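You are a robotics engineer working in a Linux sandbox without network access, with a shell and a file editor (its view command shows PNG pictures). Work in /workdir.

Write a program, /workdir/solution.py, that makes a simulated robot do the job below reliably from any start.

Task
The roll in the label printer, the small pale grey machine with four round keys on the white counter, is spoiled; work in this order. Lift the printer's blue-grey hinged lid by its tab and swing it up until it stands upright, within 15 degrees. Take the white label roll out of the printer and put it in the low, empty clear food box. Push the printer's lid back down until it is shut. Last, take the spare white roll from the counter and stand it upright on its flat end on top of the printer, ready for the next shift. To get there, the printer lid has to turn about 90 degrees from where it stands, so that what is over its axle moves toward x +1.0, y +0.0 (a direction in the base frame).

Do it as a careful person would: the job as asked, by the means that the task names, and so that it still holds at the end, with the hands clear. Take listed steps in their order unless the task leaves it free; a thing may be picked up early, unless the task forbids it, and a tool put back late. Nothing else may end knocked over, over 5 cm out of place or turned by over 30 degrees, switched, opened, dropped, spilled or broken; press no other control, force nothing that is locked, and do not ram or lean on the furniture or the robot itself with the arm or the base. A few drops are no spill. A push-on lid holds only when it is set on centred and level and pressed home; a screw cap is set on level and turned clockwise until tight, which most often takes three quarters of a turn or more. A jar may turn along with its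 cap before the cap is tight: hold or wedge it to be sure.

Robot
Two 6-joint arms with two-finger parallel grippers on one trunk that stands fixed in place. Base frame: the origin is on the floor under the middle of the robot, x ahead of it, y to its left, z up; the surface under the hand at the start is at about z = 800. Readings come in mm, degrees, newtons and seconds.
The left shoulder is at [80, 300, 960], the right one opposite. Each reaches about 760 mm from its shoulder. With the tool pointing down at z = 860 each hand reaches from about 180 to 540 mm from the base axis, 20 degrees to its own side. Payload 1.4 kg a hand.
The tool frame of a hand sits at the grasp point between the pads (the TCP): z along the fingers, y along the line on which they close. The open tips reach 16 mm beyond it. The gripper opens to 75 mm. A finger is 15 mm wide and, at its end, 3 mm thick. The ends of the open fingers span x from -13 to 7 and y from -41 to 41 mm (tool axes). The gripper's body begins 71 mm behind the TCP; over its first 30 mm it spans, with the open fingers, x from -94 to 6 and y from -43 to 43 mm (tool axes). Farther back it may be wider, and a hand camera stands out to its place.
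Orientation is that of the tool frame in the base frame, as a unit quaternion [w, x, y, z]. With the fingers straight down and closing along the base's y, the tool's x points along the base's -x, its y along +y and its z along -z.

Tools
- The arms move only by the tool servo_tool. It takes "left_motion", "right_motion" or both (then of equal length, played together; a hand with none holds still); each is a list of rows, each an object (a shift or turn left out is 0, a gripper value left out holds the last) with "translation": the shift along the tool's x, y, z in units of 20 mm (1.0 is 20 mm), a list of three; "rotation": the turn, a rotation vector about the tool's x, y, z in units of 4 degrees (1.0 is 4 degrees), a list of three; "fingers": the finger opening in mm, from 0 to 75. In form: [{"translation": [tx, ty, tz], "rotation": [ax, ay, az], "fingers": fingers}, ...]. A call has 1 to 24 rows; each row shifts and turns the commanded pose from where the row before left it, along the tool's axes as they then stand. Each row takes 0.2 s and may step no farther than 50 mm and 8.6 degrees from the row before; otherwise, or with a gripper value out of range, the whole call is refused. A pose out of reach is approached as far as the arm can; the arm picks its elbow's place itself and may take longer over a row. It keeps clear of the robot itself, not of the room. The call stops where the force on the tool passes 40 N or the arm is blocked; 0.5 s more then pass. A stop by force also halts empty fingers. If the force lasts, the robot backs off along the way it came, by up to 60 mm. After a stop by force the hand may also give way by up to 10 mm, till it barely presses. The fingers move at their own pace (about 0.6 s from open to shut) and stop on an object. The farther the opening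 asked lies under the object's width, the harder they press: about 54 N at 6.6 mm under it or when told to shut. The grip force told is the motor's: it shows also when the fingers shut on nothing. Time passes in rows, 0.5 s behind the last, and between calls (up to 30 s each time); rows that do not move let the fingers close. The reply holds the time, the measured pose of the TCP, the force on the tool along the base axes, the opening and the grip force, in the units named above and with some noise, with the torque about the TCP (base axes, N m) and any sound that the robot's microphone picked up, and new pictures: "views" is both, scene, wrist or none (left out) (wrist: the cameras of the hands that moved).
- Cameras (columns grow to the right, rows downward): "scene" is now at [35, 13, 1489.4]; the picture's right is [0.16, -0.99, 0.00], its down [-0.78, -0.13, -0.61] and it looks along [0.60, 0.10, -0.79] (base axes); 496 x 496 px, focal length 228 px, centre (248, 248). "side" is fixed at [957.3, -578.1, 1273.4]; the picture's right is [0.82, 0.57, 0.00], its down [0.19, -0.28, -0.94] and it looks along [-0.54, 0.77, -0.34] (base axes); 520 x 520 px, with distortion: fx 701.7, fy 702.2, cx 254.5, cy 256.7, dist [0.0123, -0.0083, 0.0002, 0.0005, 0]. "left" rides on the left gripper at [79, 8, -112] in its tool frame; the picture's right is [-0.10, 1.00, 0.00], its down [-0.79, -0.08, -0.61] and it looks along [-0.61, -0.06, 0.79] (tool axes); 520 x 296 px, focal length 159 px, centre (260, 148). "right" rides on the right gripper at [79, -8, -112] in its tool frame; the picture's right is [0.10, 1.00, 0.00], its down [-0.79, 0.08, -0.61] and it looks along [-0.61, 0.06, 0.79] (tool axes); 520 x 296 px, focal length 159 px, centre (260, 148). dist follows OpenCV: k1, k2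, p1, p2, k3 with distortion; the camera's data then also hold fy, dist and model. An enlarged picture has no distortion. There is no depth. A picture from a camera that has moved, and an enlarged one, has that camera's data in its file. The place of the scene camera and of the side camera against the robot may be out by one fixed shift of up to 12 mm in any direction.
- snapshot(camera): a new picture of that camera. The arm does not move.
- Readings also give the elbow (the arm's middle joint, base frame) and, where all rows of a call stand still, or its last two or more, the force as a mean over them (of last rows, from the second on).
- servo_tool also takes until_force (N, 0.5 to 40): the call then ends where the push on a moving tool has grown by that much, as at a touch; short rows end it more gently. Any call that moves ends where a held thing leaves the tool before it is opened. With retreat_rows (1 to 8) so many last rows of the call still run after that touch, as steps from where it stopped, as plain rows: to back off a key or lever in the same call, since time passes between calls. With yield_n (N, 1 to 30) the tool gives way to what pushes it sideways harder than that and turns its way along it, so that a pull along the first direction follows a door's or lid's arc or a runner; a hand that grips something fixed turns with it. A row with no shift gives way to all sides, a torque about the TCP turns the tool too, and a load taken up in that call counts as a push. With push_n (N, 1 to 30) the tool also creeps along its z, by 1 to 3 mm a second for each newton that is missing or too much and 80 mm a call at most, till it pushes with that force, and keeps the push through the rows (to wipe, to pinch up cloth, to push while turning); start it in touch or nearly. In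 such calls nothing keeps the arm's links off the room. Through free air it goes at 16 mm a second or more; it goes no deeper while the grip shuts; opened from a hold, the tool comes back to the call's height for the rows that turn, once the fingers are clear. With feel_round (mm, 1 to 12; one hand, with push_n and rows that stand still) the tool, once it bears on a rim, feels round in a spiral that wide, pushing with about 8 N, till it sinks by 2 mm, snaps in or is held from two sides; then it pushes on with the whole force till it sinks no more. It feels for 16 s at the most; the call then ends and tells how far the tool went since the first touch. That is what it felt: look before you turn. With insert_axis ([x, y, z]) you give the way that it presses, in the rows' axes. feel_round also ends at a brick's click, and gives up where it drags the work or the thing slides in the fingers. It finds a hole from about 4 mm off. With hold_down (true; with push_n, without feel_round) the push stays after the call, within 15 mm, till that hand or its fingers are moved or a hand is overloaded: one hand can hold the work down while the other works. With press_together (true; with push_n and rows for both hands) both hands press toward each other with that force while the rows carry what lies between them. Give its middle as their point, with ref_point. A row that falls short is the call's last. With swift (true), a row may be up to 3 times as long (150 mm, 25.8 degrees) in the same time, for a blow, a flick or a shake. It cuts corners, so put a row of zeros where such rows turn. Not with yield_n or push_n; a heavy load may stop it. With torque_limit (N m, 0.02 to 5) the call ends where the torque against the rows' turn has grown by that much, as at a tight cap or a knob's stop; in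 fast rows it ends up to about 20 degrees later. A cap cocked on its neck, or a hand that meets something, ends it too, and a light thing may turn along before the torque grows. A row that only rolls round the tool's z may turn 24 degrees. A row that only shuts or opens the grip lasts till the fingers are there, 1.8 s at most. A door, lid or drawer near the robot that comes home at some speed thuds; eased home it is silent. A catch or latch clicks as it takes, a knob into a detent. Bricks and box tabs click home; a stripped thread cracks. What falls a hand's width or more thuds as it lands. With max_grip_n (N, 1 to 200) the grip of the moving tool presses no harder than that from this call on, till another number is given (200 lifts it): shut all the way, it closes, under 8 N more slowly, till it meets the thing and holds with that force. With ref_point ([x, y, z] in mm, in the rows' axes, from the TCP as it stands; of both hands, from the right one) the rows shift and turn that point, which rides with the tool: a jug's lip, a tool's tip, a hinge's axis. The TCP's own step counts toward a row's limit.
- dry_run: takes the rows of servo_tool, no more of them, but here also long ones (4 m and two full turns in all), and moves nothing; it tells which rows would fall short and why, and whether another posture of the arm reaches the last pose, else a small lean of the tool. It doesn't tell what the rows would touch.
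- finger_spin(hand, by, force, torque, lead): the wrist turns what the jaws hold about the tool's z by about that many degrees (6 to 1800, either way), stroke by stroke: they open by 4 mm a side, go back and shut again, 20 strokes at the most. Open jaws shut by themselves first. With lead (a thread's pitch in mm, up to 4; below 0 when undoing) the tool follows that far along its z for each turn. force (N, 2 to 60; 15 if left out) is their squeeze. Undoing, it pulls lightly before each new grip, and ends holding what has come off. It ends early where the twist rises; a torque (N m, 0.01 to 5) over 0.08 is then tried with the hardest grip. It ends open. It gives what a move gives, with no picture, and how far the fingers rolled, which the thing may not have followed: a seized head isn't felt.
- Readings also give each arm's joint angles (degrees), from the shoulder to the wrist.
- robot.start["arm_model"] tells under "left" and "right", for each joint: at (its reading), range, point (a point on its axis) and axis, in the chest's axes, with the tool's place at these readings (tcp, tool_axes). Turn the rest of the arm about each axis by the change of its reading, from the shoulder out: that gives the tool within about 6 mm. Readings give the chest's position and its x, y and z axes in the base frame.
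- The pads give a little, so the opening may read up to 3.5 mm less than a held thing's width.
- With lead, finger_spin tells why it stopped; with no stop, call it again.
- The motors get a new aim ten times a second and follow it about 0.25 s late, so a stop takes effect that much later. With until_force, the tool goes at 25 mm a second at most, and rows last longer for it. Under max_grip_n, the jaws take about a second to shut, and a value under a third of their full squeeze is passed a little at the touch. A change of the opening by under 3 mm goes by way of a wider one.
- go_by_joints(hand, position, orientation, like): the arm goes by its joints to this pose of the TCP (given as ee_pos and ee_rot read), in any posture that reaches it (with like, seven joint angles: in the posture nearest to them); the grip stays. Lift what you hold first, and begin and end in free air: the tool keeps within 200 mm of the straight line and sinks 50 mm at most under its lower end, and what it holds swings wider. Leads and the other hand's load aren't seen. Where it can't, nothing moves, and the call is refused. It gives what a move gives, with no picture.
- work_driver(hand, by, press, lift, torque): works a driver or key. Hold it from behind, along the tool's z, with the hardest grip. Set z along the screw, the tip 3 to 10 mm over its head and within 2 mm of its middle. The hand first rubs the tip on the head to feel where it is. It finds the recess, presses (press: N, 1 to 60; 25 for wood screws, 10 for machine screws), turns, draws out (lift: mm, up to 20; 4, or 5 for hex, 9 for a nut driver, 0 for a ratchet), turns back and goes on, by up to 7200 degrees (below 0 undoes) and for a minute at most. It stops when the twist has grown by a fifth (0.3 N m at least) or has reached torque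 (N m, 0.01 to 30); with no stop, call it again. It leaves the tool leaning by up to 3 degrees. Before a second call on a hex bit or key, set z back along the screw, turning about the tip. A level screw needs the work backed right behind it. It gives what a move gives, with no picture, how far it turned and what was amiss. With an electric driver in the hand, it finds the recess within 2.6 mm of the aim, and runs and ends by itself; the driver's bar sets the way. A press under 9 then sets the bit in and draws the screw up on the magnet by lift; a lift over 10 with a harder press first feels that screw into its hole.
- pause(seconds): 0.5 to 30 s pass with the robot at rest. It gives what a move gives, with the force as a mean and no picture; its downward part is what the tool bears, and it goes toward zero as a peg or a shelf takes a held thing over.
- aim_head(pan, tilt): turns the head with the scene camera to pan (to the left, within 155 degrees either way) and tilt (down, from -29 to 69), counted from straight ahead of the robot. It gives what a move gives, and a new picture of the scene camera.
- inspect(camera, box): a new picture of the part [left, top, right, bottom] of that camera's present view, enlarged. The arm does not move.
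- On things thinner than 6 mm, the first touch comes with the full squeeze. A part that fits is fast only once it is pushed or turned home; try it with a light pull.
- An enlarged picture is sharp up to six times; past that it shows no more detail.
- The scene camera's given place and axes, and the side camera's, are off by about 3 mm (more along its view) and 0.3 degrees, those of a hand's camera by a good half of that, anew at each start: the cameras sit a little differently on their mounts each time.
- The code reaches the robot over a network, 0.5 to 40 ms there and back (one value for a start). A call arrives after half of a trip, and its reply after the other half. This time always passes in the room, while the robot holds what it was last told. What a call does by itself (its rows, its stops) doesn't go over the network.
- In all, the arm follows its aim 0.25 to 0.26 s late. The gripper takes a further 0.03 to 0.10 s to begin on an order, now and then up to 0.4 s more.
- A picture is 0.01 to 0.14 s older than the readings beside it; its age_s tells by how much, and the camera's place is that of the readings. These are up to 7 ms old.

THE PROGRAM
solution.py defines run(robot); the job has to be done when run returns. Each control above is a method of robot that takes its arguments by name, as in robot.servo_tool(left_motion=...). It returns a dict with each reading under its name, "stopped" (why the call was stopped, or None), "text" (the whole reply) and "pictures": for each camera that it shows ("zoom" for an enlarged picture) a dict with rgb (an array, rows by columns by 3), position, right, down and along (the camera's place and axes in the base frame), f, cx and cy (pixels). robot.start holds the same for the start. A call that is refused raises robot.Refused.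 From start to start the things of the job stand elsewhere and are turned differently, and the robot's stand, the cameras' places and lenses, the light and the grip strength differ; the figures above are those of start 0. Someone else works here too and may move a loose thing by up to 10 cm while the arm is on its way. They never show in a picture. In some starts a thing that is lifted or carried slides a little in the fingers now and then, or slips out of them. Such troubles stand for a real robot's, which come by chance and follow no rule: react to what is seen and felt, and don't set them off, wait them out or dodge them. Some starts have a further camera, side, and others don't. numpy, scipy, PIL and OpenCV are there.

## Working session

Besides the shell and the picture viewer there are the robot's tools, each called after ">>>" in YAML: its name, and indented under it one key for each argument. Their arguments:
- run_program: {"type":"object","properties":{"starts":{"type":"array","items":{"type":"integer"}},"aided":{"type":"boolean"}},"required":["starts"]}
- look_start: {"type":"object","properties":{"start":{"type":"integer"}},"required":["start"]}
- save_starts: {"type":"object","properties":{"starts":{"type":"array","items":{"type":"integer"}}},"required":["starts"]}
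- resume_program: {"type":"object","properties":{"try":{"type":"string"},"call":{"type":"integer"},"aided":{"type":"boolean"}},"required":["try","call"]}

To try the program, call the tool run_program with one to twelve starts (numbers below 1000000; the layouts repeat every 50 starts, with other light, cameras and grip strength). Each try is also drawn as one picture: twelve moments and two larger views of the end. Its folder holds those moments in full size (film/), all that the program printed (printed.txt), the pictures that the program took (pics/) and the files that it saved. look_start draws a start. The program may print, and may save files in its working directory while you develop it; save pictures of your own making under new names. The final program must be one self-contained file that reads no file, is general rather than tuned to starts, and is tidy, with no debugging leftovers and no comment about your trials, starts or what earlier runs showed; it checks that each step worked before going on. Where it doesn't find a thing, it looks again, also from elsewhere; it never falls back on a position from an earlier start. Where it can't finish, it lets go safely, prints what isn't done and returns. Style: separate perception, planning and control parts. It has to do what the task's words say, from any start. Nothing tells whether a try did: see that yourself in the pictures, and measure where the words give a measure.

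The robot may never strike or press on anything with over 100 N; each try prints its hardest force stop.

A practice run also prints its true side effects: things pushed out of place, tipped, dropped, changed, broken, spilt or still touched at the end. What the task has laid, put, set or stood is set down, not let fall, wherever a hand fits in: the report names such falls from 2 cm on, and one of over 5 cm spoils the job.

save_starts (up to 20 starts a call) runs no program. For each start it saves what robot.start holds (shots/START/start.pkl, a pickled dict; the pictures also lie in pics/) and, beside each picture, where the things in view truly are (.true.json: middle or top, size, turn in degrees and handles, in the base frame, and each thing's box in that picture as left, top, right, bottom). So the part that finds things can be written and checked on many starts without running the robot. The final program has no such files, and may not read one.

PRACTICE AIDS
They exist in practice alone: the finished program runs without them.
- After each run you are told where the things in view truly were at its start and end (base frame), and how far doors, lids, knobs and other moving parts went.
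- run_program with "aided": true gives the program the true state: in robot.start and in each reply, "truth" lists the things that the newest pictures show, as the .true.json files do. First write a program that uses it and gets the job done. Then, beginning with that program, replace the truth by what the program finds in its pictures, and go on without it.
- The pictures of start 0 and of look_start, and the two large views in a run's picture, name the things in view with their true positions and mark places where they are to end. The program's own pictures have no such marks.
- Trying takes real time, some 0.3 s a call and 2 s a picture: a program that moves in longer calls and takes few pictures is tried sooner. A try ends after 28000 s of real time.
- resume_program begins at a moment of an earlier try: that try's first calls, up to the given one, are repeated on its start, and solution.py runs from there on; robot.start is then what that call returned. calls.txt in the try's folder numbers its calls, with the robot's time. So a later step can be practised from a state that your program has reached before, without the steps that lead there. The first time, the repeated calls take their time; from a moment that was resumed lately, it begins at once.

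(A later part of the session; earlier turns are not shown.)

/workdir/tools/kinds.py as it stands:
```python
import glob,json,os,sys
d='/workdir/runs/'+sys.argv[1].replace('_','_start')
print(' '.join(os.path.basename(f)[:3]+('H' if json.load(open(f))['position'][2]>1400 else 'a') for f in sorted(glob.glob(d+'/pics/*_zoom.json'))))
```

View /workdir/runs/032_start1077/film.png

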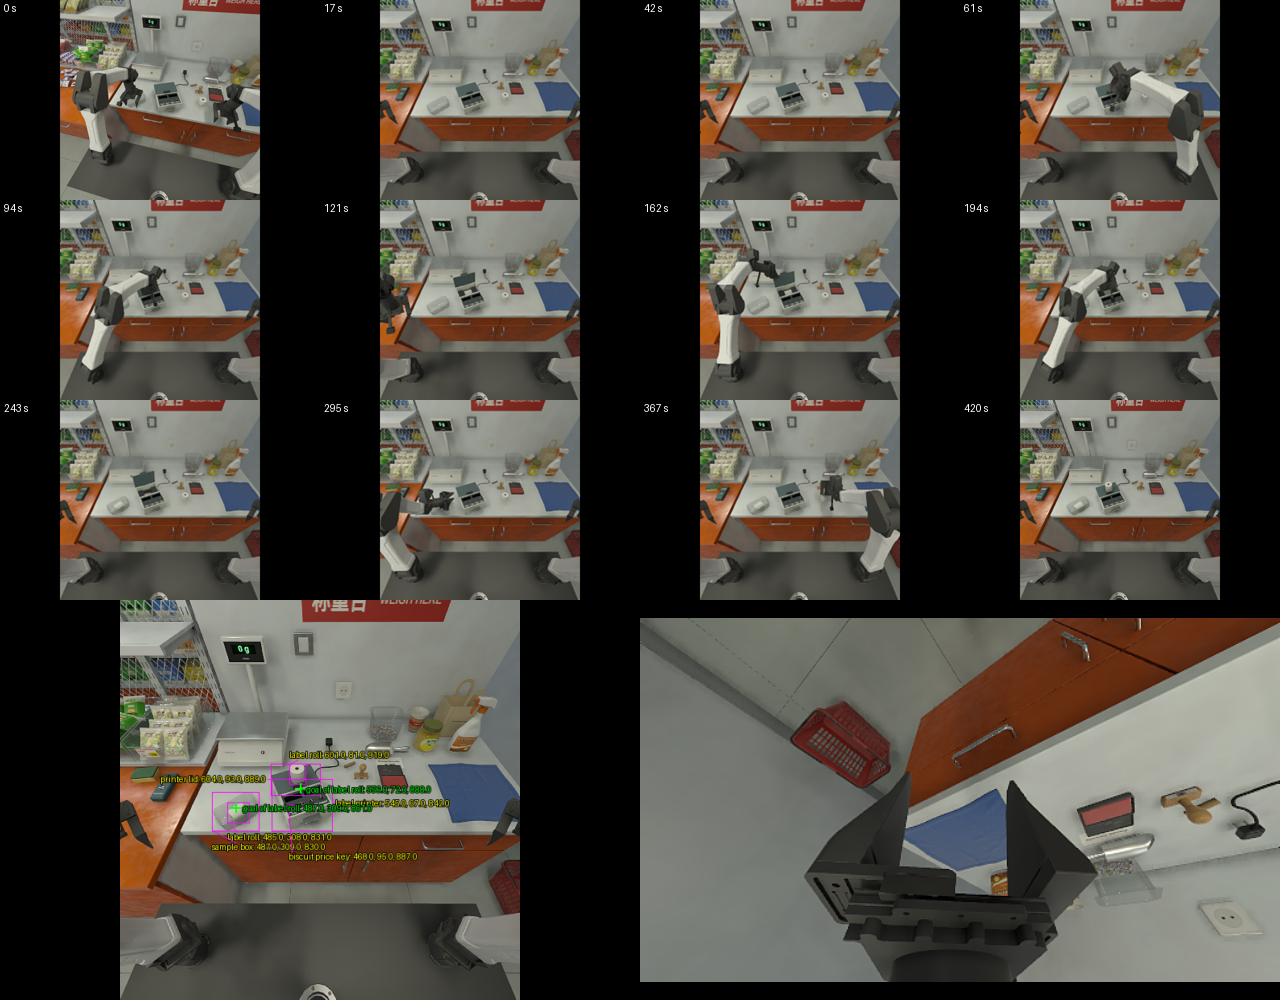

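>>> run_program:
  starts: [1079,1080,1081,1084,1085,1086,1087,1088,1089,1090,1091,1092]

```text
start 1079: the program ran to its end; ended at 350 s after 152 calls; force stops 0; side effects: none; picture: runs/033_start1079/film.png
truly, at the start (base frame, mm): printer lid middle [518.0, 73.0, 889.0], turned to -0.0 degrees (shut 0.0, open 105.0); sample box middle [415.0, 377.0, 830.0], turned -142.0 degrees; label roll middle [368.0, -143.0, 829.0], turned 4.0 degrees; label printer middle [477.0, 123.0, 842.0], turned -140.0 degrees; biscuit price key middle [482.0, 204.0, 887.0], slid to -0.0 (shut 0.0, open 2.0); rusk price key middle [453.0, 180.0, 887.0], slid to -0.0 (shut 0.0, open 2.0); sweets price key middle [425.0, 156.0, 887.0], slid to -0.0 (shut 0.0, open 2.0); print key middle [396.0, 132.0, 887.0], slid to -0.0 (shut 0.0, open 2.0); ink pad middle [600.0, -330.0, 808.0], turned -90.0 degrees; rubber stamp middle [600.0, -190.0, 839.0], turned -90.0 degrees; shop scale tare button middle [696.0, 260.0, 864.0], slid to -0.0 (shut 0.0, open 2.0); left counter drawer middle [520.0, 160.0, 645.0], slid to 0.0 (shut 0.0, open 380.0); old price card middle [697.0, -340.0, 800.0], turned -90.0 degrees; empty roll core middle [675.0, -145.0, 808.0], turned -150.0 degrees; right counter drawer middle [520.0, -520.0, 645.0], slid to 0.0 (shut 0.0, open 380.0); label printer cord middle [628.0, -36.0, 816.0]
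truly, at the end (base frame, mm): printer lid middle [518.0, 73.0, 889.0], turned to -0.0 degrees (shut 0.0, open 105.0); label roll middle [417.0, 378.0, 831.0], turned 129.0 degrees; sample box middle [415.0, 377.0, 830.0], turned -142.0 degrees; label roll middle [521.0, 70.0, 919.0], turned 50.0 degrees; label printer middle [477.0, 123.0, 842.0], turned -140.0 degrees; rusk price key middle [453.0, 180.0, 887.0], slid to -0.0 (shut 0.0, open 2.0); biscuit price key middle [482.0, 204.0, 887.0], slid to -0.0 (shut 0.0, open 2.0); sweets price key middle [425.0, 156.0, 887.0], slid to -0.0 (shut 0.0, open 2.0); print key middle [396.0, 132.0, 887.0], slid to -0.0 (shut 0.0, open 2.0); scan key middle [515.0, 660.0, 829.0], slid to -0.0 (shut 0.0, open 2.0); price checker middle [530.0, 660.0, 814.0], turned -90.0 degrees; ink pad middle [600.0, -330.0, 808.0], turned -90.0 degrees; microfibre cloth middle [521.0, -681.0, 803.0], its own corners [[355.0, -511.0, 803.0], [353.0, -835.0, 804.0], [676.0, -843.0, 803.0], [678.0, -520.0, 805.0]], 100% lying open
truly, parts that move: printer lid turns from 0 (shut) to 105 (open) degrees: -0 at the start, -0 to 88.5 on the way, -0 at the end; biscuit price key slides from 0 (shut) to 2 (open) mm: -0 at the start, -0 to -0 on the way, -0 at the end; rusk price key slides from 0 (shut) to 2 (open) mm: -0 at the start, -0 to -0 on the way, -0 at the end; sweets price key slides from 0 (shut) to 2 (open) mm: -0 at the start, -0 to -0 on the way, -0 at the end; print key slides from 0 (shut) to 2 (open) mm: -0 at the start, -0 to -0 on the way, -0 at the end; shop scale tare button slides from 0 (shut) to 2 (open) mm: -0 at the start, -0 to -0 on the way, -0 at the end; left counter drawer slides from 0 (shut) to 380 (open) mm: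 0 at the start, 0 to 0 on the way, 0 at the end; right counter drawer slides from 0 (shut) to 380 (open) mm: 0 at the start, 0 to 0 on the way, 0 at the end
Done.

start 1080: the program ran to its end; ended at 401 s after 188 calls; force stops 0; side effects: none; picture: runs/033_start1080/film.png
truly, at the start (base frame, mm): printer lid middle [573.0, 11.0, 889.0], turned to -0.0 degrees (shut 0.0, open 105.0); sample box middle [472.0, 304.0, 830.0], turned -166.0 degrees; label roll middle [565.0, -208.0, 829.0], turned -86.0 degrees; label printer middle [512.0, -12.0, 842.0], turned -69.0 degrees; print key middle [477.0, -86.0, 887.0], slid to -0.0 (shut 0.0, open 2.0); ink pad middle [650.0, -330.0, 808.0], turned -90.0 degrees; sweets price key middle [464.0, -51.0, 887.0], slid to -0.0 (shut 0.0, open 2.0); rubber stamp middle [650.0, -190.0, 839.0], turned -90.0 degrees; biscuit price key middle [437.0, 19.0, 887.0], slid to -0.0 (shut 0.0, open 2.0); rusk price key middle [450.0, -16.0, 887.0], slid to -0.0 (shut 0.0, open 2.0); left counter drawer middle [570.0, 160.0, 645.0], slid to 0.0 (shut 0.0, open 380.0); shop scale tare button middle [746.0, 260.0, 864.0], slid to -0.0 (shut 0.0, open 2.0); old price card middle [747.0, -340.0, 800.0], turned -90.0 degrees; right counter drawer middle [570.0, -520.0, 645.0], slid to 0.0 (shut 0.0, open 380.0); empty roll core middle [725.0, -145.0, 808.0], turned -150.0 degrees; scan key middle [565.0, 660.0, 829.0], slid to -0.0 (shut 0.0, open 2.0)
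truly, at the end (base frame, mm): printer lid middle [573.0, 11.0, 889.0], turned to -0.0 degrees (shut 0.0, open 105.0); label roll middle [478.0, 304.0, 831.0], turned 109.0 degrees; sample box middle [472.0, 304.0, 830.0], turned -166.0 degrees; label roll middle [575.0, 12.0, 919.0], turned -66.0 degrees; label printer middle [512.0, -12.0, 842.0], turned -69.0 degrees; scan key middle [565.0, 660.0, 829.0], slid to -0.0 (shut 0.0, open 2.0); print key middle [477.0, -86.0, 887.0], slid to -0.0 (shut 0.0, open 2.0); price checker middle [580.0, 660.0, 814.0], turned -90.0 degrees
truly, parts that move: printer lid turns from 0 (shut) to 105 (open) degrees: -0 at the start, -0 to 90.2 on the way, -0 at the end; print key slides from 0 (shut) to 2 (open) mm: -0 at the start, -0 to -0 on the way, -0 at the end; sweets price key slides from 0 (shut) to 2 (open) mm: -0 at the start, -0 to -0 on the way, -0 at the end; biscuit price key slides from 0 (shut) to 2 (open) mm: -0 at the start, -0 to -0 on the way, -0 at the end; rusk price key slides from 0 (shut) to 2 (open) mm: -0 at the start, -0 to -0 on the way, -0 at the end; left counter drawer slides from 0 (shut) to 380 (open) mm: 0 at the start, 0 to 0 on the way, 0 at the end; shop scale tare button slides from 0 (shut) to 2 (open) mm: -0 at the start, -0 to -0 on the way, -0 at the end; right counter drawer slides from 0 (shut) to 380 (open) mm: 0 at the start, 0 to 0 on the way, 0 at the end
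Done.

start 1081: the program ran to its end; ended at 443 s after 209 calls; force stops 0; side effects: none; picture: runs/033_start1081/film.png
truly, at the start (base frame, mm): printer lid middle [582.0, -37.0, 889.0], turned to -0.0 degrees (shut 0.0, open 105.0); sample box middle [630.0, 249.0, 830.0], turned 32.0 degrees; label roll middle [444.0, -309.0, 829.0], turned -105.0 degrees; label printer middle [530.0, 1.0, 842.0], turned -126.0 degrees; label printer cord middle [508.0, -157.0, 818.0]; label printer plug middle [567.0, -193.0, 821.0], turned -90.0 degrees; biscuit price key middle [515.0, 82.0, 887.0], slid to -0.0 (shut 0.0, open 2.0); rusk price key middle [493.0, 52.0, 887.0], slid to -0.0 (shut 0.0, open 2.0); sweets price key middle [471.0, 21.0, 887.0], slid to -0.0 (shut 0.0, open 2.0); ink pad middle [700.0, -330.0, 808.0], turned -90.0 degrees; print key middle [449.0, -9.0, 887.0], slid to -0.0 (shut 0.0, open 2.0); rubber stamp middle [700.0, -190.0, 839.0], turned -90.0 degrees; left counter drawer middle [620.0, 160.0, 645.0], slid to 0.0 (shut 0.0, open 380.0); right counter drawer middle [620.0, -520.0, 645.0], slid to 0.0 (shut 0.0, open 380.0); shop scale tare button middle [796.0, 260.0, 864.0], slid to -0.0 (shut 0.0, open 2.0); old price card middle [797.0, -340.0, 800.0], turned -90.0 degrees
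truly, at the end (base frame, mm): printer lid middle [582.0, -37.0, 889.0], turned to -0.0 degrees (shut 0.0, open 105.0); label roll middle [619.0, 236.0, 831.0], turned -57.0 degrees; sample box middle [628.0, 249.0, 830.0], turned 33.0 degrees; label roll middle [581.0, -37.0, 919.0], turned -91.0 degrees; label printer middle [530.0, 1.0, 842.0], turned -126.0 degrees; label printer cord middle [508.0, -157.0, 818.0]
truly, parts that move: printer lid turns from 0 (shut) to 105 (open) degrees: -0 at the start, -0 to 93.8 on the way, -0 at the end; biscuit price key slides from 0 (shut) to 2 (open) mm: -0 at the start, -0 to -0 on the way, -0 at the end; rusk price key slides from 0 (shut) to 2 (open) mm: -0 at the start, -0 to -0 on the way, -0 at the end; sweets price key slides from 0 (shut) to 2 (open) mm: -0 at the start, -0 to -0 on the way, -0 at the end; print key slides from 0 (shut) to 2 (open) mm: -0 at the start, -0 to -0 on the way, -0 at the end; left counter drawer slides from 0 (shut) to 380 (open) mm: 0 at the start, 0 to 0 on the way, 0 at the end; right counter drawer slides from 0 (shut) to 380 (open) mm: 0 at the start, 0 to 0 on the way, 0 at the end; shop scale tare button slides from 0 (shut) to 2 (open) mm: -0 at the start, -0 to -0 on the way, -0 at the end
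Done.

start 1084: the program ran to its end; ended at 356 s after 166 calls; force stops 0; side effects: none; picture: runs/033_start1084/film.png
truly, at the start (base frame, mm): printer lid middle [485.0, 13.0, 889.0], turned to -0.0 degrees (shut 0.0, open 105.0); sample box middle [455.0, 242.0, 830.0], turned 117.0 degrees; label roll middle [478.0, -339.0, 829.0], turned -174.0 degrees; label printer middle [434.0, -27.0, 842.0], turned -52.0 degrees; print key middle [421.0, -108.0, 887.0], slid to -0.0 (shut 0.0, open 2.0); ink pad middle [600.0, -380.0, 808.0], turned -90.0 degrees; rubber stamp middle [600.0, -240.0, 839.0], turned -90.0 degrees; sweets price key middle [398.0, -78.0, 887.0], slid to -0.0 (shut 0.0, open 2.0); rusk price key middle [376.0, -48.0, 887.0], slid to -0.0 (shut 0.0, open 2.0); biscuit price key middle [353.0, -18.0, 887.0], slid to -0.0 (shut 0.0, open 2.0); empty roll core middle [675.0, -195.0, 808.0], turned -150.0 degrees; shop scale tare button middle [696.0, 210.0, 864.0], slid to -0.0 (shut 0.0, open 2.0); old price card middle [697.0, -390.0, 800.0], turned -90.0 degrees; left counter drawer middle [520.0, 110.0, 645.0], slid to 0.0 (shut 0.0, open 380.0); scan key middle [515.0, 610.0, 829.0], slid to -0.0 (shut 0.0, open 2.0); price checker middle [530.0, 610.0, 814.0], turned -90.0 degrees
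truly, at the end (base frame, mm): printer lid middle [485.0, 13.0, 889.0], turned to -0.0 degrees (shut 0.0, open 105.0); label roll middle [453.0, 243.0, 831.0], turned 24.0 degrees; sample box middle [455.0, 242.0, 830.0], turned 117.0 degrees; label roll middle [484.0, 15.0, 919.0], turned -138.0 degrees; label printer middle [434.0, -27.0, 842.0], turned -52.0 degrees; scan key middle [515.0, 610.0, 829.0], slid to -0.0 (shut 0.0, open 2.0); price checker middle [530.0, 610.0, 814.0], turned -90.0 degrees; ink pad middle [600.0, -380.0, 808.0], turned -90.0 degrees; print key middle [421.0, -107.0, 887.0], slid to -0.0 (shut 0.0, open 2.0); sweets price key middle [398.0, -78.0, 887.0], slid to -0.0 (shut 0.0, open 2.0); rusk price key middle [376.0, -48.0, 887.0], slid to -0.0 (shut 0.0, open 2.0); microfibre cloth middle [521.0, -731.0, 803.0], its own corners [[355.0, -561.0, 803.0], [353.0, -885.0, 804.0], [676.0, -893.0, 803.0], [678.0, -570.0, 805.0]], 100% lying open; rubber stamp middle [600.0, -240.0, 839.0], turned -90.0 degrees
truly, parts that move: printer lid turns from 0 (shut) to 105 (open) degrees: -0 at the start, -0 to 86.6 on the way, -0 at the end; print key slides from 0 (shut) to 2 (open) mm: -0 at the start, -0 to -0 on the way, -0 at the end; sweets price key slides from 0 (shut) to 2 (open) mm: -0 at the start, -0 to -0 on the way, -0 at the end; rusk price key slides from 0 (shut) to 2 (open) mm: -0 at the start, -0 to -0 on the way, -0 at the end; biscuit price key slides from 0 (shut) to 2 (open) mm: -0 at the start, -0 to -0 on the way, -0 at the end; shop scale tare button slides from 0 (shut) to 2 (open) mm: -0 at the start, -0 to -0 on the way, -0 at the end; left counter drawer slides from 0 (shut) to 380 (open) mm: 0 at the start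, 0 to 0 on the way, 0 at the end; scan key slides from 0 (shut) to 2 (open) mm: -0 at the start, -0 to -0 on the way, -0 at the end
Done.

start 1085: the program ran to its end; ended at 317 s after 147 calls; force stops 0; side effects: none; picture: runs/033_start1085/film.png
truly, at the start (base frame, mm): printer lid middle [488.0, -29.0, 889.0], turned to -0.0 degrees (shut 0.0, open 105.0); sample box middle [518.0, 270.0, 830.0], turned 108.0 degrees; label roll middle [357.0, -204.0, 829.0], turned -130.0 degrees; label printer middle [425.0, -15.0, 842.0], turned -103.0 degrees; ink pad middle [550.0, -330.0, 808.0], turned -90.0 degrees; rubber stamp middle [550.0, -190.0, 839.0], turned -90.0 degrees; print key middle [354.0, -57.0, 887.0], slid to -0.0 (shut 0.0, open 2.0); biscuit price key middle [379.0, 53.0, 887.0], slid to -0.0 (shut 0.0, open 2.0); shop scale tare button middle [646.0, 260.0, 864.0], slid to -0.0 (shut 0.0, open 2.0); old price card middle [647.0, -340.0, 800.0], turned -90.0 degrees; sweets price key middle [363.0, -21.0, 887.0], slid to -0.0 (shut 0.0, open 2.0); rusk price key middle [371.0, 16.0, 887.0], slid to -0.0 (shut 0.0, open 2.0); left counter drawer middle [470.0, 160.0, 645.0], slid to 0.0 (shut 0.0, open 380.0); empty roll core middle [625.0, -145.0, 808.0], turned 109.0 degrees; label printer cord middle [629.0, -120.0, 818.0]; right counter drawer middle [470.0, -520.0, 645.0], slid to 0.0 (shut 0.0, open 380.0)
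truly, at the end (base frame, mm): printer lid middle [488.0, -29.0, 889.0], turned to -0.0 degrees (shut 0.0, open 105.0); label roll middle [522.0, 267.0, 831.0], turned 16.0 degrees; sample box middle [518.0, 270.0, 830.0], turned 108.0 degrees; label roll middle [486.0, -30.0, 919.0], turned -119.0 degrees; label printer middle [425.0, -15.0, 842.0], turned -103.0 degrees; scan key middle [465.0, 660.0, 829.0], slid to -0.0 (shut 0.0, open 2.0); ink pad middle [550.0, -330.0, 808.0], turned -90.0 degrees; price checker middle [480.0, 660.0, 814.0], turned -90.0 degrees; microfibre cloth middle [471.0, -681.0, 803.0], its own corners [[305.0, -511.0, 803.0], [303.0, -835.0, 804.0], [626.0, -843.0, 803.0], [628.0, -520.0, 805.0]], 100% lying open; print key middle [354.0, -57.0, 887.0], slid to -0.0 (shut 0.0, open 2.0); biscuit price key middle [379.0, 53.0, 887.0], slid to -0.0 (shut 0.0, open 2.0); right counter drawer middle [470.0, -520.0, 645.0], slid to 0.0 (shut 0.0, open 380.0)
truly, parts that move: printer lid turns from 0 (shut) to 105 (open) degrees: -0 at the start, -0 to 91.1 on the way, -0 at the end; print key slides from 0 (shut) to 2 (open) mm: -0 at the start, -0 to -0 on the way, -0 at the end; biscuit price key slides from 0 (shut) to 2 (open) mm: -0 at the start, -0 to -0 on the way, -0 at the end; shop scale tare button slides from 0 (shut) to 2 (open) mm: -0 at the start, -0 to -0 on the way, -0 at the end; sweets price key slides from 0 (shut) to 2 (open) mm: -0 at the start, -0 to -0 on the way, -0 at the end; rusk price key slides from 0 (shut) to 2 (open) mm: -0 at the start, -0 to -0 on the way, -0 at the end; left counter drawer slides from 0 (shut) to 380 (open) mm: 0 at the start, 0 to 0 on the way, 0 at the end; right counter drawer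 slides from 0 (shut) to 380 (open) mm: 0 at the start, 0 to 0 on the way, 0 at the end
Done.

start 1086: the program ran to its end; ended at 447 s after 201 calls; force stops 0; side effects: none; picture: runs/033_start1086/film.png
truly, at the start (base frame, mm): printer lid middle [487.0, -98.0, 889.0], turned to -0.0 degrees (shut 0.0, open 105.0); sample box middle [577.0, 326.0, 830.0], turned -114.0 degrees; label roll middle [503.0, -351.0, 829.0], turned 177.0 degrees; label printer middle [467.0, -160.0, 842.0], turned -17.0 degrees; rusk price key middle [432.0, -211.0, 887.0], slid to -0.0 (shut 0.0, open 2.0); biscuit price key middle [396.0, -200.0, 887.0], slid to -0.0 (shut 0.0, open 2.0); sweets price key middle [467.0, -222.0, 887.0], slid to -0.0 (shut 0.0, open 2.0); print key middle [503.0, -234.0, 887.0], slid to -0.0 (shut 0.0, open 2.0); ink pad middle [650.0, -380.0, 808.0], turned -90.0 degrees; rubber stamp middle [650.0, -240.0, 839.0], turned -90.0 degrees; empty roll core middle [725.0, -195.0, 808.0], turned -150.0 degrees; scan key middle [565.0, 610.0, 829.0], slid to -0.0 (shut 0.0, open 2.0); left counter drawer middle [570.0, 110.0, 645.0], slid to 0.0 (shut 0.0, open 380.0); shop scale tare button middle [746.0, 210.0, 864.0], slid to -0.0 (shut 0.0, open 2.0); price checker middle [580.0, 610.0, 814.0], turned -90.0 degrees; old price card middle [747.0, -390.0, 800.0], turned -90.0 degrees
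truly, at the end (base frame, mm): printer lid middle [487.0, -98.0, 889.0], turned to -0.0 degrees (shut 0.0, open 105.0); label roll middle [583.0, 328.0, 831.0], turned 158.0 degrees; sample box middle [577.0, 326.0, 830.0], turned -114.0 degrees; label roll middle [492.0, -96.0, 919.0], turned -144.0 degrees; label printer middle [467.0, -160.0, 842.0], turned -17.0 degrees; biscuit price key middle [396.0, -200.0, 887.0], slid to -0.0 (shut 0.0, open 2.0); rusk price key middle [432.0, -211.0, 887.0], slid to -0.0 (shut 0.0, open 2.0); sweets price key middle [467.0, -222.0, 887.0], slid to -0.0 (shut 0.0, open 2.0); print key middle [503.0, -234.0, 887.0], slid to -0.0 (shut 0.0, open 2.0); scan key middle [565.0, 610.0, 829.0], slid to -0.0 (shut 0.0, open 2.0); price checker middle [580.0, 610.0, 814.0], turned -90.0 degrees; ink pad middle [650.0, -380.0, 808.0], turned -90.0 degrees
truly, parts that move: printer lid turns from 0 (shut) to 105 (open) degrees: -0 at the start, -0 to 90 on the way, -0 at the end; rusk price key slides from 0 (shut) to 2 (open) mm: -0 at the start, -0 to -0 on the way, -0 at the end; biscuit price key slides from 0 (shut) to 2 (open) mm: -0 at the start, -0 to -0 on the way, -0 at the end; sweets price key slides from 0 (shut) to 2 (open) mm: -0 at the start, -0 to -0 on the way, -0 at the end; print key slides from 0 (shut) to 2 (open) mm: -0 at the start, -0 to -0 on the way, -0 at the end; scan key slides from 0 (shut) to 2 (open) mm: -0 at the start, -0 to -0 on the way, -0 at the end; left counter drawer slides from 0 (shut) to 380 (open) mm: 0 at the start, 0 to 0 on the way, 0 at the end; shop scale tare button slides from 0 (shut) to 2 (open) mm: -0 at the start, -0 to -0 on the way, -0 at the end
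Looking again: the spare roll is not where it was.
Done.

start 1087: the program ran to its end; ended at 336 s after 154 calls; force stops 0; side effects: none; picture: runs/033_start1087/film.png
truly, at the start (base frame, mm): printer lid middle [559.0, 55.0, 889.0], turned to -0.0 degrees (shut 0.0, open 105.0); sample box middle [486.0, 342.0, 830.0], turned 171.0 degrees; label roll middle [375.0, -87.0, 829.0], turned -89.0 degrees; label printer middle [495.0, 52.0, 842.0], turned -87.0 degrees; biscuit price key middle [433.0, 106.0, 887.0], slid to -0.0 (shut 0.0, open 2.0); ink pad middle [600.0, -280.0, 808.0], turned -90.0 degrees; rusk price key middle [434.0, 68.0, 887.0], slid to -0.0 (shut 0.0, open 2.0); rubber stamp middle [600.0, -140.0, 839.0], turned -90.0 degrees; sweets price key middle [436.0, 31.0, 887.0], slid to -0.0 (shut 0.0, open 2.0); left counter drawer middle [520.0, 210.0, 645.0], slid to 0.0 (shut 0.0, open 380.0); print key middle [438.0, -6.0, 887.0], slid to -0.0 (shut 0.0, open 2.0); shop scale tare button middle [696.0, 310.0, 864.0], slid to -0.0 (shut 0.0, open 2.0); old price card middle [697.0, -290.0, 800.0], turned -90.0 degrees; right counter drawer middle [520.0, -470.0, 645.0], slid to 0.0 (shut 0.0, open 380.0); empty roll core middle [675.0, -95.0, 808.0], turned -150.0 degrees; microfibre cloth middle [521.0, -631.0, 803.0], its own corners [[355.0, -461.0, 803.0], [353.0, -785.0, 804.0], [676.0, -793.0, 803.0], [678.0, -470.0, 805.0]], 100% lying open
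truly, at the end (base frame, mm): printer lid middle [559.0, 55.0, 889.0], turned to -0.0 degrees (shut 0.0, open 105.0); label roll middle [485.0, 345.0, 831.0], turned -106.0 degrees; sample box middle [486.0, 342.0, 830.0], turned 171.0 degrees; label roll middle [560.0, 54.0, 919.0], turned -70.0 degrees; label printer middle [495.0, 52.0, 842.0], turned -87.0 degrees; microfibre cloth middle [521.0, -631.0, 803.0], its own corners [[355.0, -461.0, 803.0], [353.0, -785.0, 804.0], [676.0, -793.0, 803.0], [678.0, -470.0, 805.0]], 100% lying open; biscuit price key middle [433.0, 106.0, 887.0], slid to -0.0 (shut 0.0, open 2.0); scan key middle [515.0, 710.0, 829.0], slid to -0.0 (shut 0.0, open 2.0); ink pad middle [600.0, -280.0, 808.0], turned -90.0 degrees; price checker middle [530.0, 710.0, 814.0], turned -90.0 degrees; rusk price key middle [434.0, 68.0, 887.0], slid to -0.0 (shut 0.0, open 2.0)
truly, parts that move: printer lid turns from 0 (shut) to 105 (open) degrees: -0 at the start, -0 to 90.6 on the way, -0 at the end; biscuit price key slides from 0 (shut) to 2 (open) mm: -0 at the start, -0 to -0 on the way, -0 at the end; rusk price key slides from 0 (shut) to 2 (open) mm: -0 at the start, -0 to -0 on the way, -0 at the end; sweets price key slides from 0 (shut) to 2 (open) mm: -0 at the start, -0 to -0 on the way, -0 at the end; left counter drawer slides from 0 (shut) to 380 (open) mm: 0 at the start, 0 to 0 on the way, 0 at the end; print key slides from 0 (shut) to 2 (open) mm: -0 at the start, -0 to -0 on the way, -0 at the end; shop scale tare button slides from 0 (shut) to 2 (open) mm: -0 at the start, -0 to -0 on the way, -0 at the end; right counter drawer slides from 0 (shut) to 380 (open) mm: 0 at the start, 0 to 0 on the way, 0 at the end
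Done.

start 1088: the program ran to its end; ended at 321 s after 149 calls; force stops 0; side effects: none; picture: runs/033_start1088/film.png
truly, at the start (base frame, mm): printer lid middle [535.0, 12.0, 889.0], turned to -0.0 degrees (shut 0.0, open 105.0); sample box middle [483.0, 263.0, 830.0], turned 49.0 degrees; label roll middle [412.0, -341.0, 829.0], turned 108.0 degrees; label printer middle [473.0, 32.0, 842.0], turned -107.0 degrees; biscuit price key middle [433.0, 103.0, 887.0], slid to -0.0 (shut 0.0, open 2.0); ink pad middle [600.0, -330.0, 808.0], turned -90.0 degrees; rusk price key middle [422.0, 68.0, 887.0], slid to -0.0 (shut 0.0, open 2.0); rubber stamp middle [600.0, -190.0, 839.0], turned -90.0 degrees; sweets price key middle [411.0, 32.0, 887.0], slid to -0.0 (shut 0.0, open 2.0); print key middle [399.0, -4.0, 887.0], slid to -0.0 (shut 0.0, open 2.0); shop scale tare button middle [696.0, 260.0, 864.0], slid to -0.0 (shut 0.0, open 2.0); left counter drawer middle [520.0, 160.0, 645.0], slid to 0.0 (shut 0.0, open 380.0); old price card middle [697.0, -340.0, 800.0], turned -90.0 degrees; empty roll core middle [674.0, -145.0, 808.0], turned 26.0 degrees; label printer cord middle [670.0, -95.0, 812.0]; right counter drawer middle [520.0, -520.0, 645.0], slid to 0.0 (shut 0.0, open 380.0)
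truly, at the end (base frame, mm): printer lid middle [535.0, 12.0, 889.0], turned to -0.0 degrees (shut 0.0, open 105.0); label roll middle [482.0, 260.0, 831.0], turned -39.0 degrees; sample box middle [483.0, 263.0, 830.0], turned 49.0 degrees; label roll middle [534.0, 12.0, 919.0], turned 146.0 degrees; label printer middle [473.0, 32.0, 842.0], turned -108.0 degrees; scan key middle [515.0, 660.0, 829.0], slid to -0.0 (shut 0.0, open 2.0); price checker middle [530.0, 660.0, 814.0], turned -90.0 degrees; microfibre cloth middle [521.0, -681.0, 803.0], its own corners [[355.0, -511.0, 803.0], [353.0, -835.0, 804.0], [676.0, -843.0, 803.0], [678.0, -520.0, 805.0]], 100% lying open; biscuit price key middle [433.0, 103.0, 887.0], slid to -0.0 (shut 0.0, open 2.0); ink pad middle [600.0, -330.0, 808.0], turned -90.0 degrees; rusk price key middle [422.0, 68.0, 887.0], slid to -0.0 (shut 0.0, open 2.0)
truly, parts that move: printer lid turns from 0 (shut) to 105 (open) degrees: -0 at the start, -0 to 86.8 on the way, -0 at the end; biscuit price key slides from 0 (shut) to 2 (open) mm: -0 at the start, -0 to -0 on the way, -0 at the end; rusk price key slides from 0 (shut) to 2 (open) mm: -0 at the start, -0 to -0 on the way, -0 at the end; sweets price key slides from 0 (shut) to 2 (open) mm: -0 at the start, -0 to -0 on the way, -0 at the end; print key slides from 0 (shut) to 2 (open) mm: -0 at the start, -0 to -0 on the way, -0 at the end; shop scale tare button slides from 0 (shut) to 2 (open) mm: -0 at the start, -0 to -0 on the way, -0 at the end; left counter drawer slides from 0 (shut) to 380 (open) mm: 0 at the start, 0 to 0 on the way, 0 at the end; right counter drawer slides from 0 (shut) to 380 (open) mm: 0 at the start, 0 to 0 on the way, 0 at the end
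Done.

start 1089: the program ran to its end; ended at 403 s after 186 calls; force stops 0; side effects: none; picture: runs/033_start1089/film.png
truly, at the start (base frame, mm): printer lid middle [550.0, 51.0, 889.0], turned to -0.0 degrees (shut 0.0, open 105.0); sample box middle [504.0, 360.0, 830.0], turned -15.0 degrees; label roll middle [469.0, -242.0, 829.0], turned -74.0 degrees; label printer middle [488.0, 35.0, 842.0], turned -76.0 degrees; ink pad middle [600.0, -330.0, 808.0], turned -90.0 degrees; biscuit price key middle [416.0, 75.0, 887.0], slid to -0.0 (shut 0.0, open 2.0); rubber stamp middle [600.0, -190.0, 839.0], turned -90.0 degrees; rusk price key middle [426.0, 38.0, 887.0], slid to -0.0 (shut 0.0, open 2.0); print key middle [444.0, -34.0, 887.0], slid to -0.0 (shut 0.0, open 2.0); sweets price key middle [435.0, 2.0, 887.0], slid to -0.0 (shut 0.0, open 2.0); shop scale tare button middle [696.0, 260.0, 864.0], slid to -0.0 (shut 0.0, open 2.0); left counter drawer middle [520.0, 160.0, 645.0], slid to 0.0 (shut 0.0, open 380.0); old price card middle [697.0, -340.0, 800.0], turned -90.0 degrees; empty roll core middle [675.0, -145.0, 808.0], turned -150.0 degrees; right counter drawer middle [520.0, -520.0, 645.0], slid to 0.0 (shut 0.0, open 380.0); scan key middle [515.0, 660.0, 829.0], slid to -0.0 (shut 0.0, open 2.0)
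truly, at the end (base frame, mm): printer lid middle [550.0, 51.0, 889.0], turned to -0.0 degrees (shut 0.0, open 105.0); label roll middle [507.0, 358.0, 831.0], turned -107.0 degrees; sample box middle [504.0, 360.0, 830.0], turned -15.0 degrees; label roll middle [550.0, 57.0, 919.0], turned -49.0 degrees; label printer middle [488.0, 35.0, 842.0], turned -76.0 degrees; scan key middle [515.0, 660.0, 829.0], slid to -0.0 (shut 0.0, open 2.0); ink pad middle [600.0, -330.0, 808.0], turned -90.0 degrees; price checker middle [530.0, 660.0, 814.0], turned -90.0 degrees; microfibre cloth middle [521.0, -681.0, 803.0], its own corners [[355.0, -511.0, 803.0], [353.0, -835.0, 804.0], [676.0, -843.0, 803.0], [678.0, -520.0, 805.0]], 100% lying open; biscuit price key middle [416.0, 75.0, 887.0], slid to -0.0 (shut 0.0, open 2.0)
truly, parts that move: printer lid turns from 0 (shut) to 105 (open) degrees: -0 at the start, -0 to 91.5 on the way, -0 at the end; biscuit price key slides from 0 (shut) to 2 (open) mm: -0 at the start, -0 to -0 on the way, -0 at the end; rusk price key slides from 0 (shut) to 2 (open) mm: -0 at the start, -0 to -0 on the way, -0 at the end; print key slides from 0 (shut) to 2 (open) mm: -0 at the start, -0 to -0 on the way, -0 at the end; sweets price key slides from 0 (shut) to 2 (open) mm: -0 at the start, -0 to -0 on the way, -0 at the end; shop scale tare button slides from 0 (shut) to 2 (open) mm: -0 at the start, -0 to -0 on the way, -0 at the end; left counter drawer slides from 0 (shut) to 380 (open) mm: 0 at the start, 0 to 0 on the way, 0 at the end; right counter drawer slides from 0 (shut) to 380 (open) mm: 0 at the start, 0 to 0 on the way, 0 at the end
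Done.

start 1090: the program ran to its end; ended at 342 s after 158 calls; force stops 0; side effects: none; picture: runs/033_start1090/film.png
truly, at the start (base frame, mm): printer lid middle [542.0, -30.0, 889.0], turned to -0.0 degrees (shut 0.0, open 105.0); sample box middle [405.0, 177.0, 830.0], turned -122.0 degrees; label roll middle [519.0, -178.0, 829.0], turned 122.0 degrees; label printer middle [477.0, -30.0, 842.0], turned -90.0 degrees; print key middle [418.0, -86.0, 887.0], slid to -0.0 (shut 0.0, open 2.0); ink pad middle [600.0, -380.0, 808.0], turned -90.0 degrees; rubber stamp middle [600.0, -240.0, 839.0], turned -90.0 degrees; sweets price key middle [418.0, -49.0, 887.0], slid to -0.0 (shut 0.0, open 2.0); biscuit price key middle [418.0, 26.0, 887.0], slid to -0.0 (shut 0.0, open 2.0); rusk price key middle [418.0, -11.0, 887.0], slid to -0.0 (shut 0.0, open 2.0); empty roll core middle [675.0, -195.0, 808.0], turned -150.0 degrees; shop scale tare button middle [696.0, 210.0, 864.0], slid to -0.0 (shut 0.0, open 2.0); old price card middle [697.0, -390.0, 800.0], turned -90.0 degrees; left counter drawer middle [520.0, 110.0, 645.0], slid to 0.0 (shut 0.0, open 380.0); scan key middle [515.0, 610.0, 829.0], slid to -0.0 (shut 0.0, open 2.0); label printer cord middle [694.0, -149.0, 812.0]
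truly, at the end (base frame, mm): printer lid middle [542.0, -30.0, 889.0], turned to -0.0 degrees (shut 0.0, open 105.0); label roll middle [413.0, 180.0, 831.0], turned -34.0 degrees; sample box middle [405.0, 177.0, 830.0], turned -122.0 degrees; label roll middle [543.0, -27.0, 919.0], turned 109.0 degrees; label printer middle [478.0, -30.0, 842.0], turned -90.0 degrees; scan key middle [515.0, 610.0, 829.0], slid to -0.0 (shut 0.0, open 2.0); price checker middle [530.0, 610.0, 814.0], turned -90.0 degrees; ink pad middle [600.0, -380.0, 808.0], turned -90.0 degrees; print key middle [418.0, -86.0, 887.0], slid to -0.0 (shut 0.0, open 2.0); microfibre cloth middle [521.0, -731.0, 803.0], its own corners [[355.0, -561.0, 803.0], [353.0, -885.0, 804.0], [676.0, -893.0, 803.0], [678.0, -570.0, 805.0]], 100% lying open
truly, parts that move: printer lid turns from 0 (shut) to 105 (open) degrees: -0 at the start, -0 to 86.5 on the way, -0 at the end; print key slides from 0 (shut) to 2 (open) mm: -0 at the start, -0 to -0 on the way, -0 at the end; sweets price key slides from 0 (shut) to 2 (open) mm: -0 at the start, -0 to -0 on the way, -0 at the end; biscuit price key slides from 0 (shut) to 2 (open) mm: -0 at the start, -0 to -0 on the way, -0 at the end; rusk price key slides from 0 (shut) to 2 (open) mm: -0 at the start, -0 to -0 on the way, -0 at the end; shop scale tare button slides from 0 (shut) to 2 (open) mm: -0 at the start, -0 to -0 on the way, -0 at the end; left counter drawer slides from 0 (shut) to 380 (open) mm: 0 at the start, 0 to 0 on the way, 0 at the end; scan key slides from 0 (shut) to 2 (open) mm: -0 at the start, -0 to -0 on the way, -0 at the end
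Done.

start 1091: the program ran to its end; ended at 486 s after 223 calls; force stops 0; side effects: none; picture: runs/033_start1091/film.png
truly, at the start (base frame, mm): printer lid middle [560.0, -48.0, 889.0], turned to -0.0 degrees (shut 0.0, open 105.0); sample box middle [439.0, 249.0, 830.0], turned -144.0 degrees; label roll middle [592.0, -225.0, 829.0], turned 0.0 degrees; label printer middle [496.0, -38.0, 842.0], turned -98.0 degrees; print key middle [429.0, -85.0, 887.0], slid to -0.0 (shut 0.0, open 2.0); sweets price key middle [434.0, -48.0, 887.0], slid to -0.0 (shut 0.0, open 2.0); ink pad middle [650.0, -380.0, 808.0], turned -90.0 degrees; rubber stamp middle [650.0, -240.0, 839.0], turned -90.0 degrees; biscuit price key middle [445.0, 26.0, 887.0], slid to -0.0 (shut 0.0, open 2.0); rusk price key middle [440.0, -11.0, 887.0], slid to -0.0 (shut 0.0, open 2.0); empty roll core middle [724.0, -195.0, 808.0], turned 84.0 degrees; scan key middle [565.0, 610.0, 829.0], slid to -0.0 (shut 0.0, open 2.0); left counter drawer middle [570.0, 110.0, 645.0], slid to 0.0 (shut 0.0, open 380.0); label printer cord middle [714.0, -144.0, 813.0]; shop scale tare button middle [746.0, 210.0, 864.0], slid to -0.0 (shut 0.0, open 2.0); price checker middle [580.0, 610.0, 814.0], turned -90.0 degrees
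truly, at the end (base frame, mm): printer lid middle [560.0, -48.0, 889.0], turned to -0.0 degrees (shut 0.0, open 105.0); label roll middle [442.0, 251.0, 831.0], turned -149.0 degrees; sample box middle [439.0, 249.0, 830.0], turned -144.0 degrees; label roll middle [555.0, -51.0, 919.0], turned -23.0 degrees; label printer middle [496.0, -38.0, 842.0], turned -98.0 degrees; scan key middle [565.0, 610.0, 829.0], slid to -0.0 (shut 0.0, open 2.0); price checker middle [580.0, 610.0, 814.0], turned -90.0 degrees; print key middle [429.0, -85.0, 887.0], slid to -0.0 (shut 0.0, open 2.0); ink pad middle [650.0, -380.0, 808.0], turned -90.0 degrees
truly, parts that move: printer lid turns from 0 (shut) to 105 (open) degrees: -0 at the start, -0 to 88.9 on the way, -0 at the end; print key slides from 0 (shut) to 2 (open) mm: -0 at the start, -0 to -0 on the way, -0 at the end; sweets price key slides from 0 (shut) to 2 (open) mm: -0 at the start, -0 to -0 on the way, -0 at the end; biscuit price key slides from 0 (shut) to 2 (open) mm: -0 at the start, -0 to -0 on the way, -0 at the end; rusk price key slides from 0 (shut) to 2 (open) mm: -0 at the start, -0 to -0 on the way, -0 at the end; scan key slides from 0 (shut) to 2 (open) mm: -0 at the start, -0 to -0 on the way, -0 at the end; left counter drawer slides from 0 (shut) to 380 (open) mm: 0 at the start, 0 to 0 on the way, 0 at the end; shop scale tare button slides from 0 (shut) to 2 (open) mm: -0 at the start, -0 to -0 on the way, -0 at the end
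Looking again: the right arm was stopped: stopped in row 8 (right hand): the held thing left the tool; the commanded pose is now the measured one.
Done.

start 1092: the program ran to its end; ended at 364 s after 167 calls; force stops 0; side effects: none; picture: runs/033_start1092/film.png
truly, at the start (base frame, mm): printer lid middle [543.0, -30.0, 889.0], turned to -0.0 degrees (shut 0.0, open 105.0); sample box middle [506.0, 322.0, 830.0], turned 127.0 degrees; label roll middle [422.0, -305.0, 829.0], turned -177.0 degrees; label printer middle [486.0, 0.0, 842.0], turned -118.0 degrees; label printer plug middle [537.0, -189.0, 820.0], turned -91.0 degrees; label printer cord middle [507.0, -145.0, 815.0]; biscuit price key middle [460.0, 77.0, 887.0], slid to -0.0 (shut 0.0, open 2.0); ink pad middle [650.0, -330.0, 808.0], turned -90.0 degrees; rusk price key middle [442.0, 44.0, 887.0], slid to -0.0 (shut 0.0, open 2.0); print key middle [407.0, -22.0, 887.0], slid to -0.0 (shut 0.0, open 2.0); rubber stamp middle [650.0, -190.0, 839.0], turned -90.0 degrees; sweets price key middle [425.0, 11.0, 887.0], slid to -0.0 (shut 0.0, open 2.0); left counter drawer middle [570.0, 160.0, 645.0], slid to 0.0 (shut 0.0, open 380.0); shop scale tare button middle [746.0, 260.0, 864.0], slid to -0.0 (shut 0.0, open 2.0); old price card middle [747.0, -340.0, 800.0], turned -90.0 degrees; right counter drawer middle [570.0, -520.0, 645.0], slid to 0.0 (shut 0.0, open 380.0)
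truly, at the end (base frame, mm): printer lid middle [543.0, -30.0, 889.0], turned to -0.0 degrees (shut 0.0, open 105.0); label roll middle [507.0, 325.0, 831.0], turned -141.0 degrees; sample box middle [506.0, 322.0, 830.0], turned 127.0 degrees; label roll middle [546.0, -25.0, 919.0], turned -152.0 degrees; label printer middle [486.0, 0.0, 842.0], turned -118.0 degrees; label printer plug middle [537.0, -189.0, 820.0], turned -91.0 degrees; scan key middle [565.0, 660.0, 829.0], slid to -0.0 (shut 0.0, open 2.0); label printer cord middle [507.0, -145.0, 815.0]; price checker middle [580.0, 660.0, 814.0], turned -90.0 degrees
truly, parts that move: printer lid turns from 0 (shut) to 105 (open) degrees: -0 at the start, -0 to 88.8 on the way, -0 at the end; biscuit price key slides from 0 (shut) to 2 (open) mm: -0 at the start, -0 to -0 on the way, -0 at the end; rusk price key slides from 0 (shut) to 2 (open) mm: -0 at the start, -0 to -0 on the way, -0 at the end; print key slides from 0 (shut) to 2 (open) mm: -0 at the start, -0 to -0 on the way, -0 at the end; sweets price key slides from 0 (shut) to 2 (open) mm: -0 at the start, -0 to -0 on the way, -0 at the end; left counter drawer slides from 0 (shut) to 380 (open) mm: 0 at the start, 0 to 0 on the way, 0 at the end; shop scale tare button slides from 0 (shut) to 2 (open) mm: -0 at the start, -0 to -0 on the way, -0 at the end; right counter drawer slides from 0 (shut) to 380 (open) mm: 0 at the start, 0 to 0 on the way, 0 at the end
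Done.
```

```bash
cd /workdir && cat src/10_things.py
```

```text
# ======================================================================================
# The things of the job
# ======================================================================================

COUNTER = 800.0
CLUTTER_HEIGHT = 80.0

# The printer's frame: origin in the middle of its key panel, x toward the hinge, z up.
PANEL_HEIGHT = COUNTER + 85.0
HINGE = vec(166, 0, 3)
PRINTER_MIDDLE = vec(43, 0, 0)
HALF_WIDTH = 85.0
FRONT, BAY_START, OUTLET_FRONT = -56.0, 55.0, -80.0
PANEL = (-49.1, 48.4, 78.0)                 # the dark plate: from x, to x, half width
DISPLAY = (12.6, 37.8, 5.3, 70.9)           # each window: from x, to x, from |y|, to |y|
KEY_X, KEY_YS, KEY_TOP = -17.0, (-56.25, -18.75, 18.75, 56.25), 3.3
KEY_RING = (8.1, 10.35)
BAY_FRONT, BAY_BACK, BAY_SIDE = 60.0, 160.0, 79.0
BAY_FLOOR, POCKET_FLOOR = -50.0, -73.0      # the roll lies in a pocket
SHELF_TOP, SHELF_EDGE = -39.5, 31.5         # and a shelf is at each end of it
CRADLE = Pose(vec(110.5, 0, -46), about(X, -90.0))      # a roll's frame has z along its axis

# The lid's frame: origin on the hinge, axes as the printer's while the lid is shut.
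LID_LENGTH, LID_UNDER, LID_TOP = 110.0, -3.0, 1.0
TAB_X, TAB_HALF_THICK, TAB_HALF_WIDTH, TAB_TOP = -104.0, 4.0, 25.0, 20.0
UPRIGHT = 90.0

ROLL_RADIUS, ROLL_LENGTH, CORE_RADIUS = 27.0, 58.0, 8.0

# The box's frame: origin in the middle of its foot, x along its length. Half length, half width, height.
BOX_RIM, BOX_MOUTH, BOX_FOOT = vec(81, 45, 60), vec(76, 40, 60), vec(69, 34, 2)
BOX_CORNER, BOX_FLOOR = 19.0, 4.0

# The hand, in the tool's frame.
OPEN, FINGER_TIP = 75.0, 14.0
HAND_CAMERA = vec(79, 0, -112)
FINGER_OUTLINE = [(6.5, 14, 3), (-7, 14, 3), (-20, 0, 4.5), (-33, -15, 6), (-50, -34, 14), (-80, -52, 22),
                  (-96, -57, 25), (-96, -68, 25), (6.5, -68, 25), (6.5, -54, 24), (6.5, -15, 6)]  # x, z, thickness


def resting_rolls(x, y, level, heading=None):
    """Rolls on a level surface: standing, or lying with their axis along a heading."""
    if heading is None:
        return standing(x, y, level + ROLL_LENGTH / 2)
    return standing(x, y, level + ROLL_RADIUS, heading) * Pose(np.zeros(3), about(Y, 90.0))


def rolls_in_bay(x, y, axis):
    """Rolls in the printer's frame, lowered with these axes until they touch something."""
    rolls = Pose(points_of(x, y, 0), facing(axis, X))
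    rings = ([(ROLL_RADIUS, z) for z in np.linspace(-0.5, 0.5, 13) * ROLL_LENGTH]
             + [(radius, z * ROLL_LENGTH) for radius in (5, 11, 17, 22) for z in (-0.5, 0.5)])
    skin = np.concatenate([apply(about(Z, np.arange(0, 360, 22.5)), vec(radius, 0, z)) for radius, z in rings])
    x, y, z = np.moveaxis(rolls.carry(skin), -1, 0)
    ground = np.select([(x < BAY_FRONT) | (x > BAY_BACK) | (abs(y) > BAY_SIDE), abs(y) > SHELF_EDGE,
                        abs(x - CRADLE.p[0]) > ROLL_RADIUS + 3], [0, SHELF_TOP, BAY_FLOOR], POCKET_FLOOR)
    return rolls.shifted((ground - z).max(-1, keepdims=True) * Z)


def block_corners(low, high):
    return np.array([(x, y, z) for x in (low[0], high[0]) for y in (low[1], high[1]) for z in (low[2], high[2])], float)


def region(centre, reach, height=ROLL_LENGTH):
    """Corners of a square on a level surface, and of the space above it."""
    return centre + block_corners((-reach, -reach, 0), (reach, reach, height))


def on_counter(pose):
    return standing(*pose.p[:2], COUNTER, bearing(pose.R[:, 0]))


def is_upright(roll):
    return abs(roll.R[2, 2]) > 0.95


def foot_of(roll):
    return roll.p - (ROLL_LENGTH / 2 if is_upright(roll) else ROLL_RADIUS) * Z


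def over_printer(printer, points, start=FRONT, end=HINGE[0]):
    x, y, _ = np.moveaxis(printer.local(points), -1, 0)
    return (start < x) & (x < end) & (abs(y) < HALF_WIDTH)


def over_box(box, points):
    return (abs(box.local(points)[..., :2]) < BOX_MOUTH[:2]).all(-1)


def in_bay(printer, point):
    return over_printer(printer, point, BAY_START) and COUNTER + 6 < point[2] < PANEL_HEIGHT


def same_place(first, second, axis):
    """Whether a thing has neither moved nor turned the given axis of its own."""
    return np.linalg.norm((first.p - second.p)[:2]) < 8 and abs(first.R[:, axis] @ second.R[:, axis]) > 0.99


def lid_frame(printer, angle):
    angle = np.asarray(angle, float)
    return printer * Pose(HINGE + 0 * angle[..., None], about(Y, angle))


PRINTER_CORNERS = block_corners((OUTLET_FRONT, -HALF_WIDTH, COUNTER - PANEL_HEIGHT), (HINGE[0], HALF_WIDTH, KEY_TOP))
FRONT_CORNERS = block_corners((FRONT, -HALF_WIDTH, COUNTER - PANEL_HEIGHT), (BAY_FRONT, HALF_WIDTH, 0))
LID_CORNERS = block_corners((-LID_LENGTH, -HALF_WIDTH, LID_UNDER), (0, HALF_WIDTH, TAB_TOP))
BOX_CORNERS = block_corners(-BOX_RIM * vec(1, 1, 0), BOX_RIM)
```

```bash
cd /workdir && grep -n -i -B8 -A6 "left the tool" runs/033_start1091/calls.txt | cut -c1-220; python3 tools/kinds.py 033_1091 | tail -c 1500
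```

```text
007H 008H 009H 010H 011H 017a 021a 025a 031a 035a 039a 042H 046a 052a 055H 071H 093H 094H 098a 100H 114a 128H 129H 130H 134a 138H 156H 172H 173H 174H 175H 177H 180a 183a 186a 191a 211H 212H 213H 214H 217a 220a 224a 228a 244a 245H 259H 260H 261H
```

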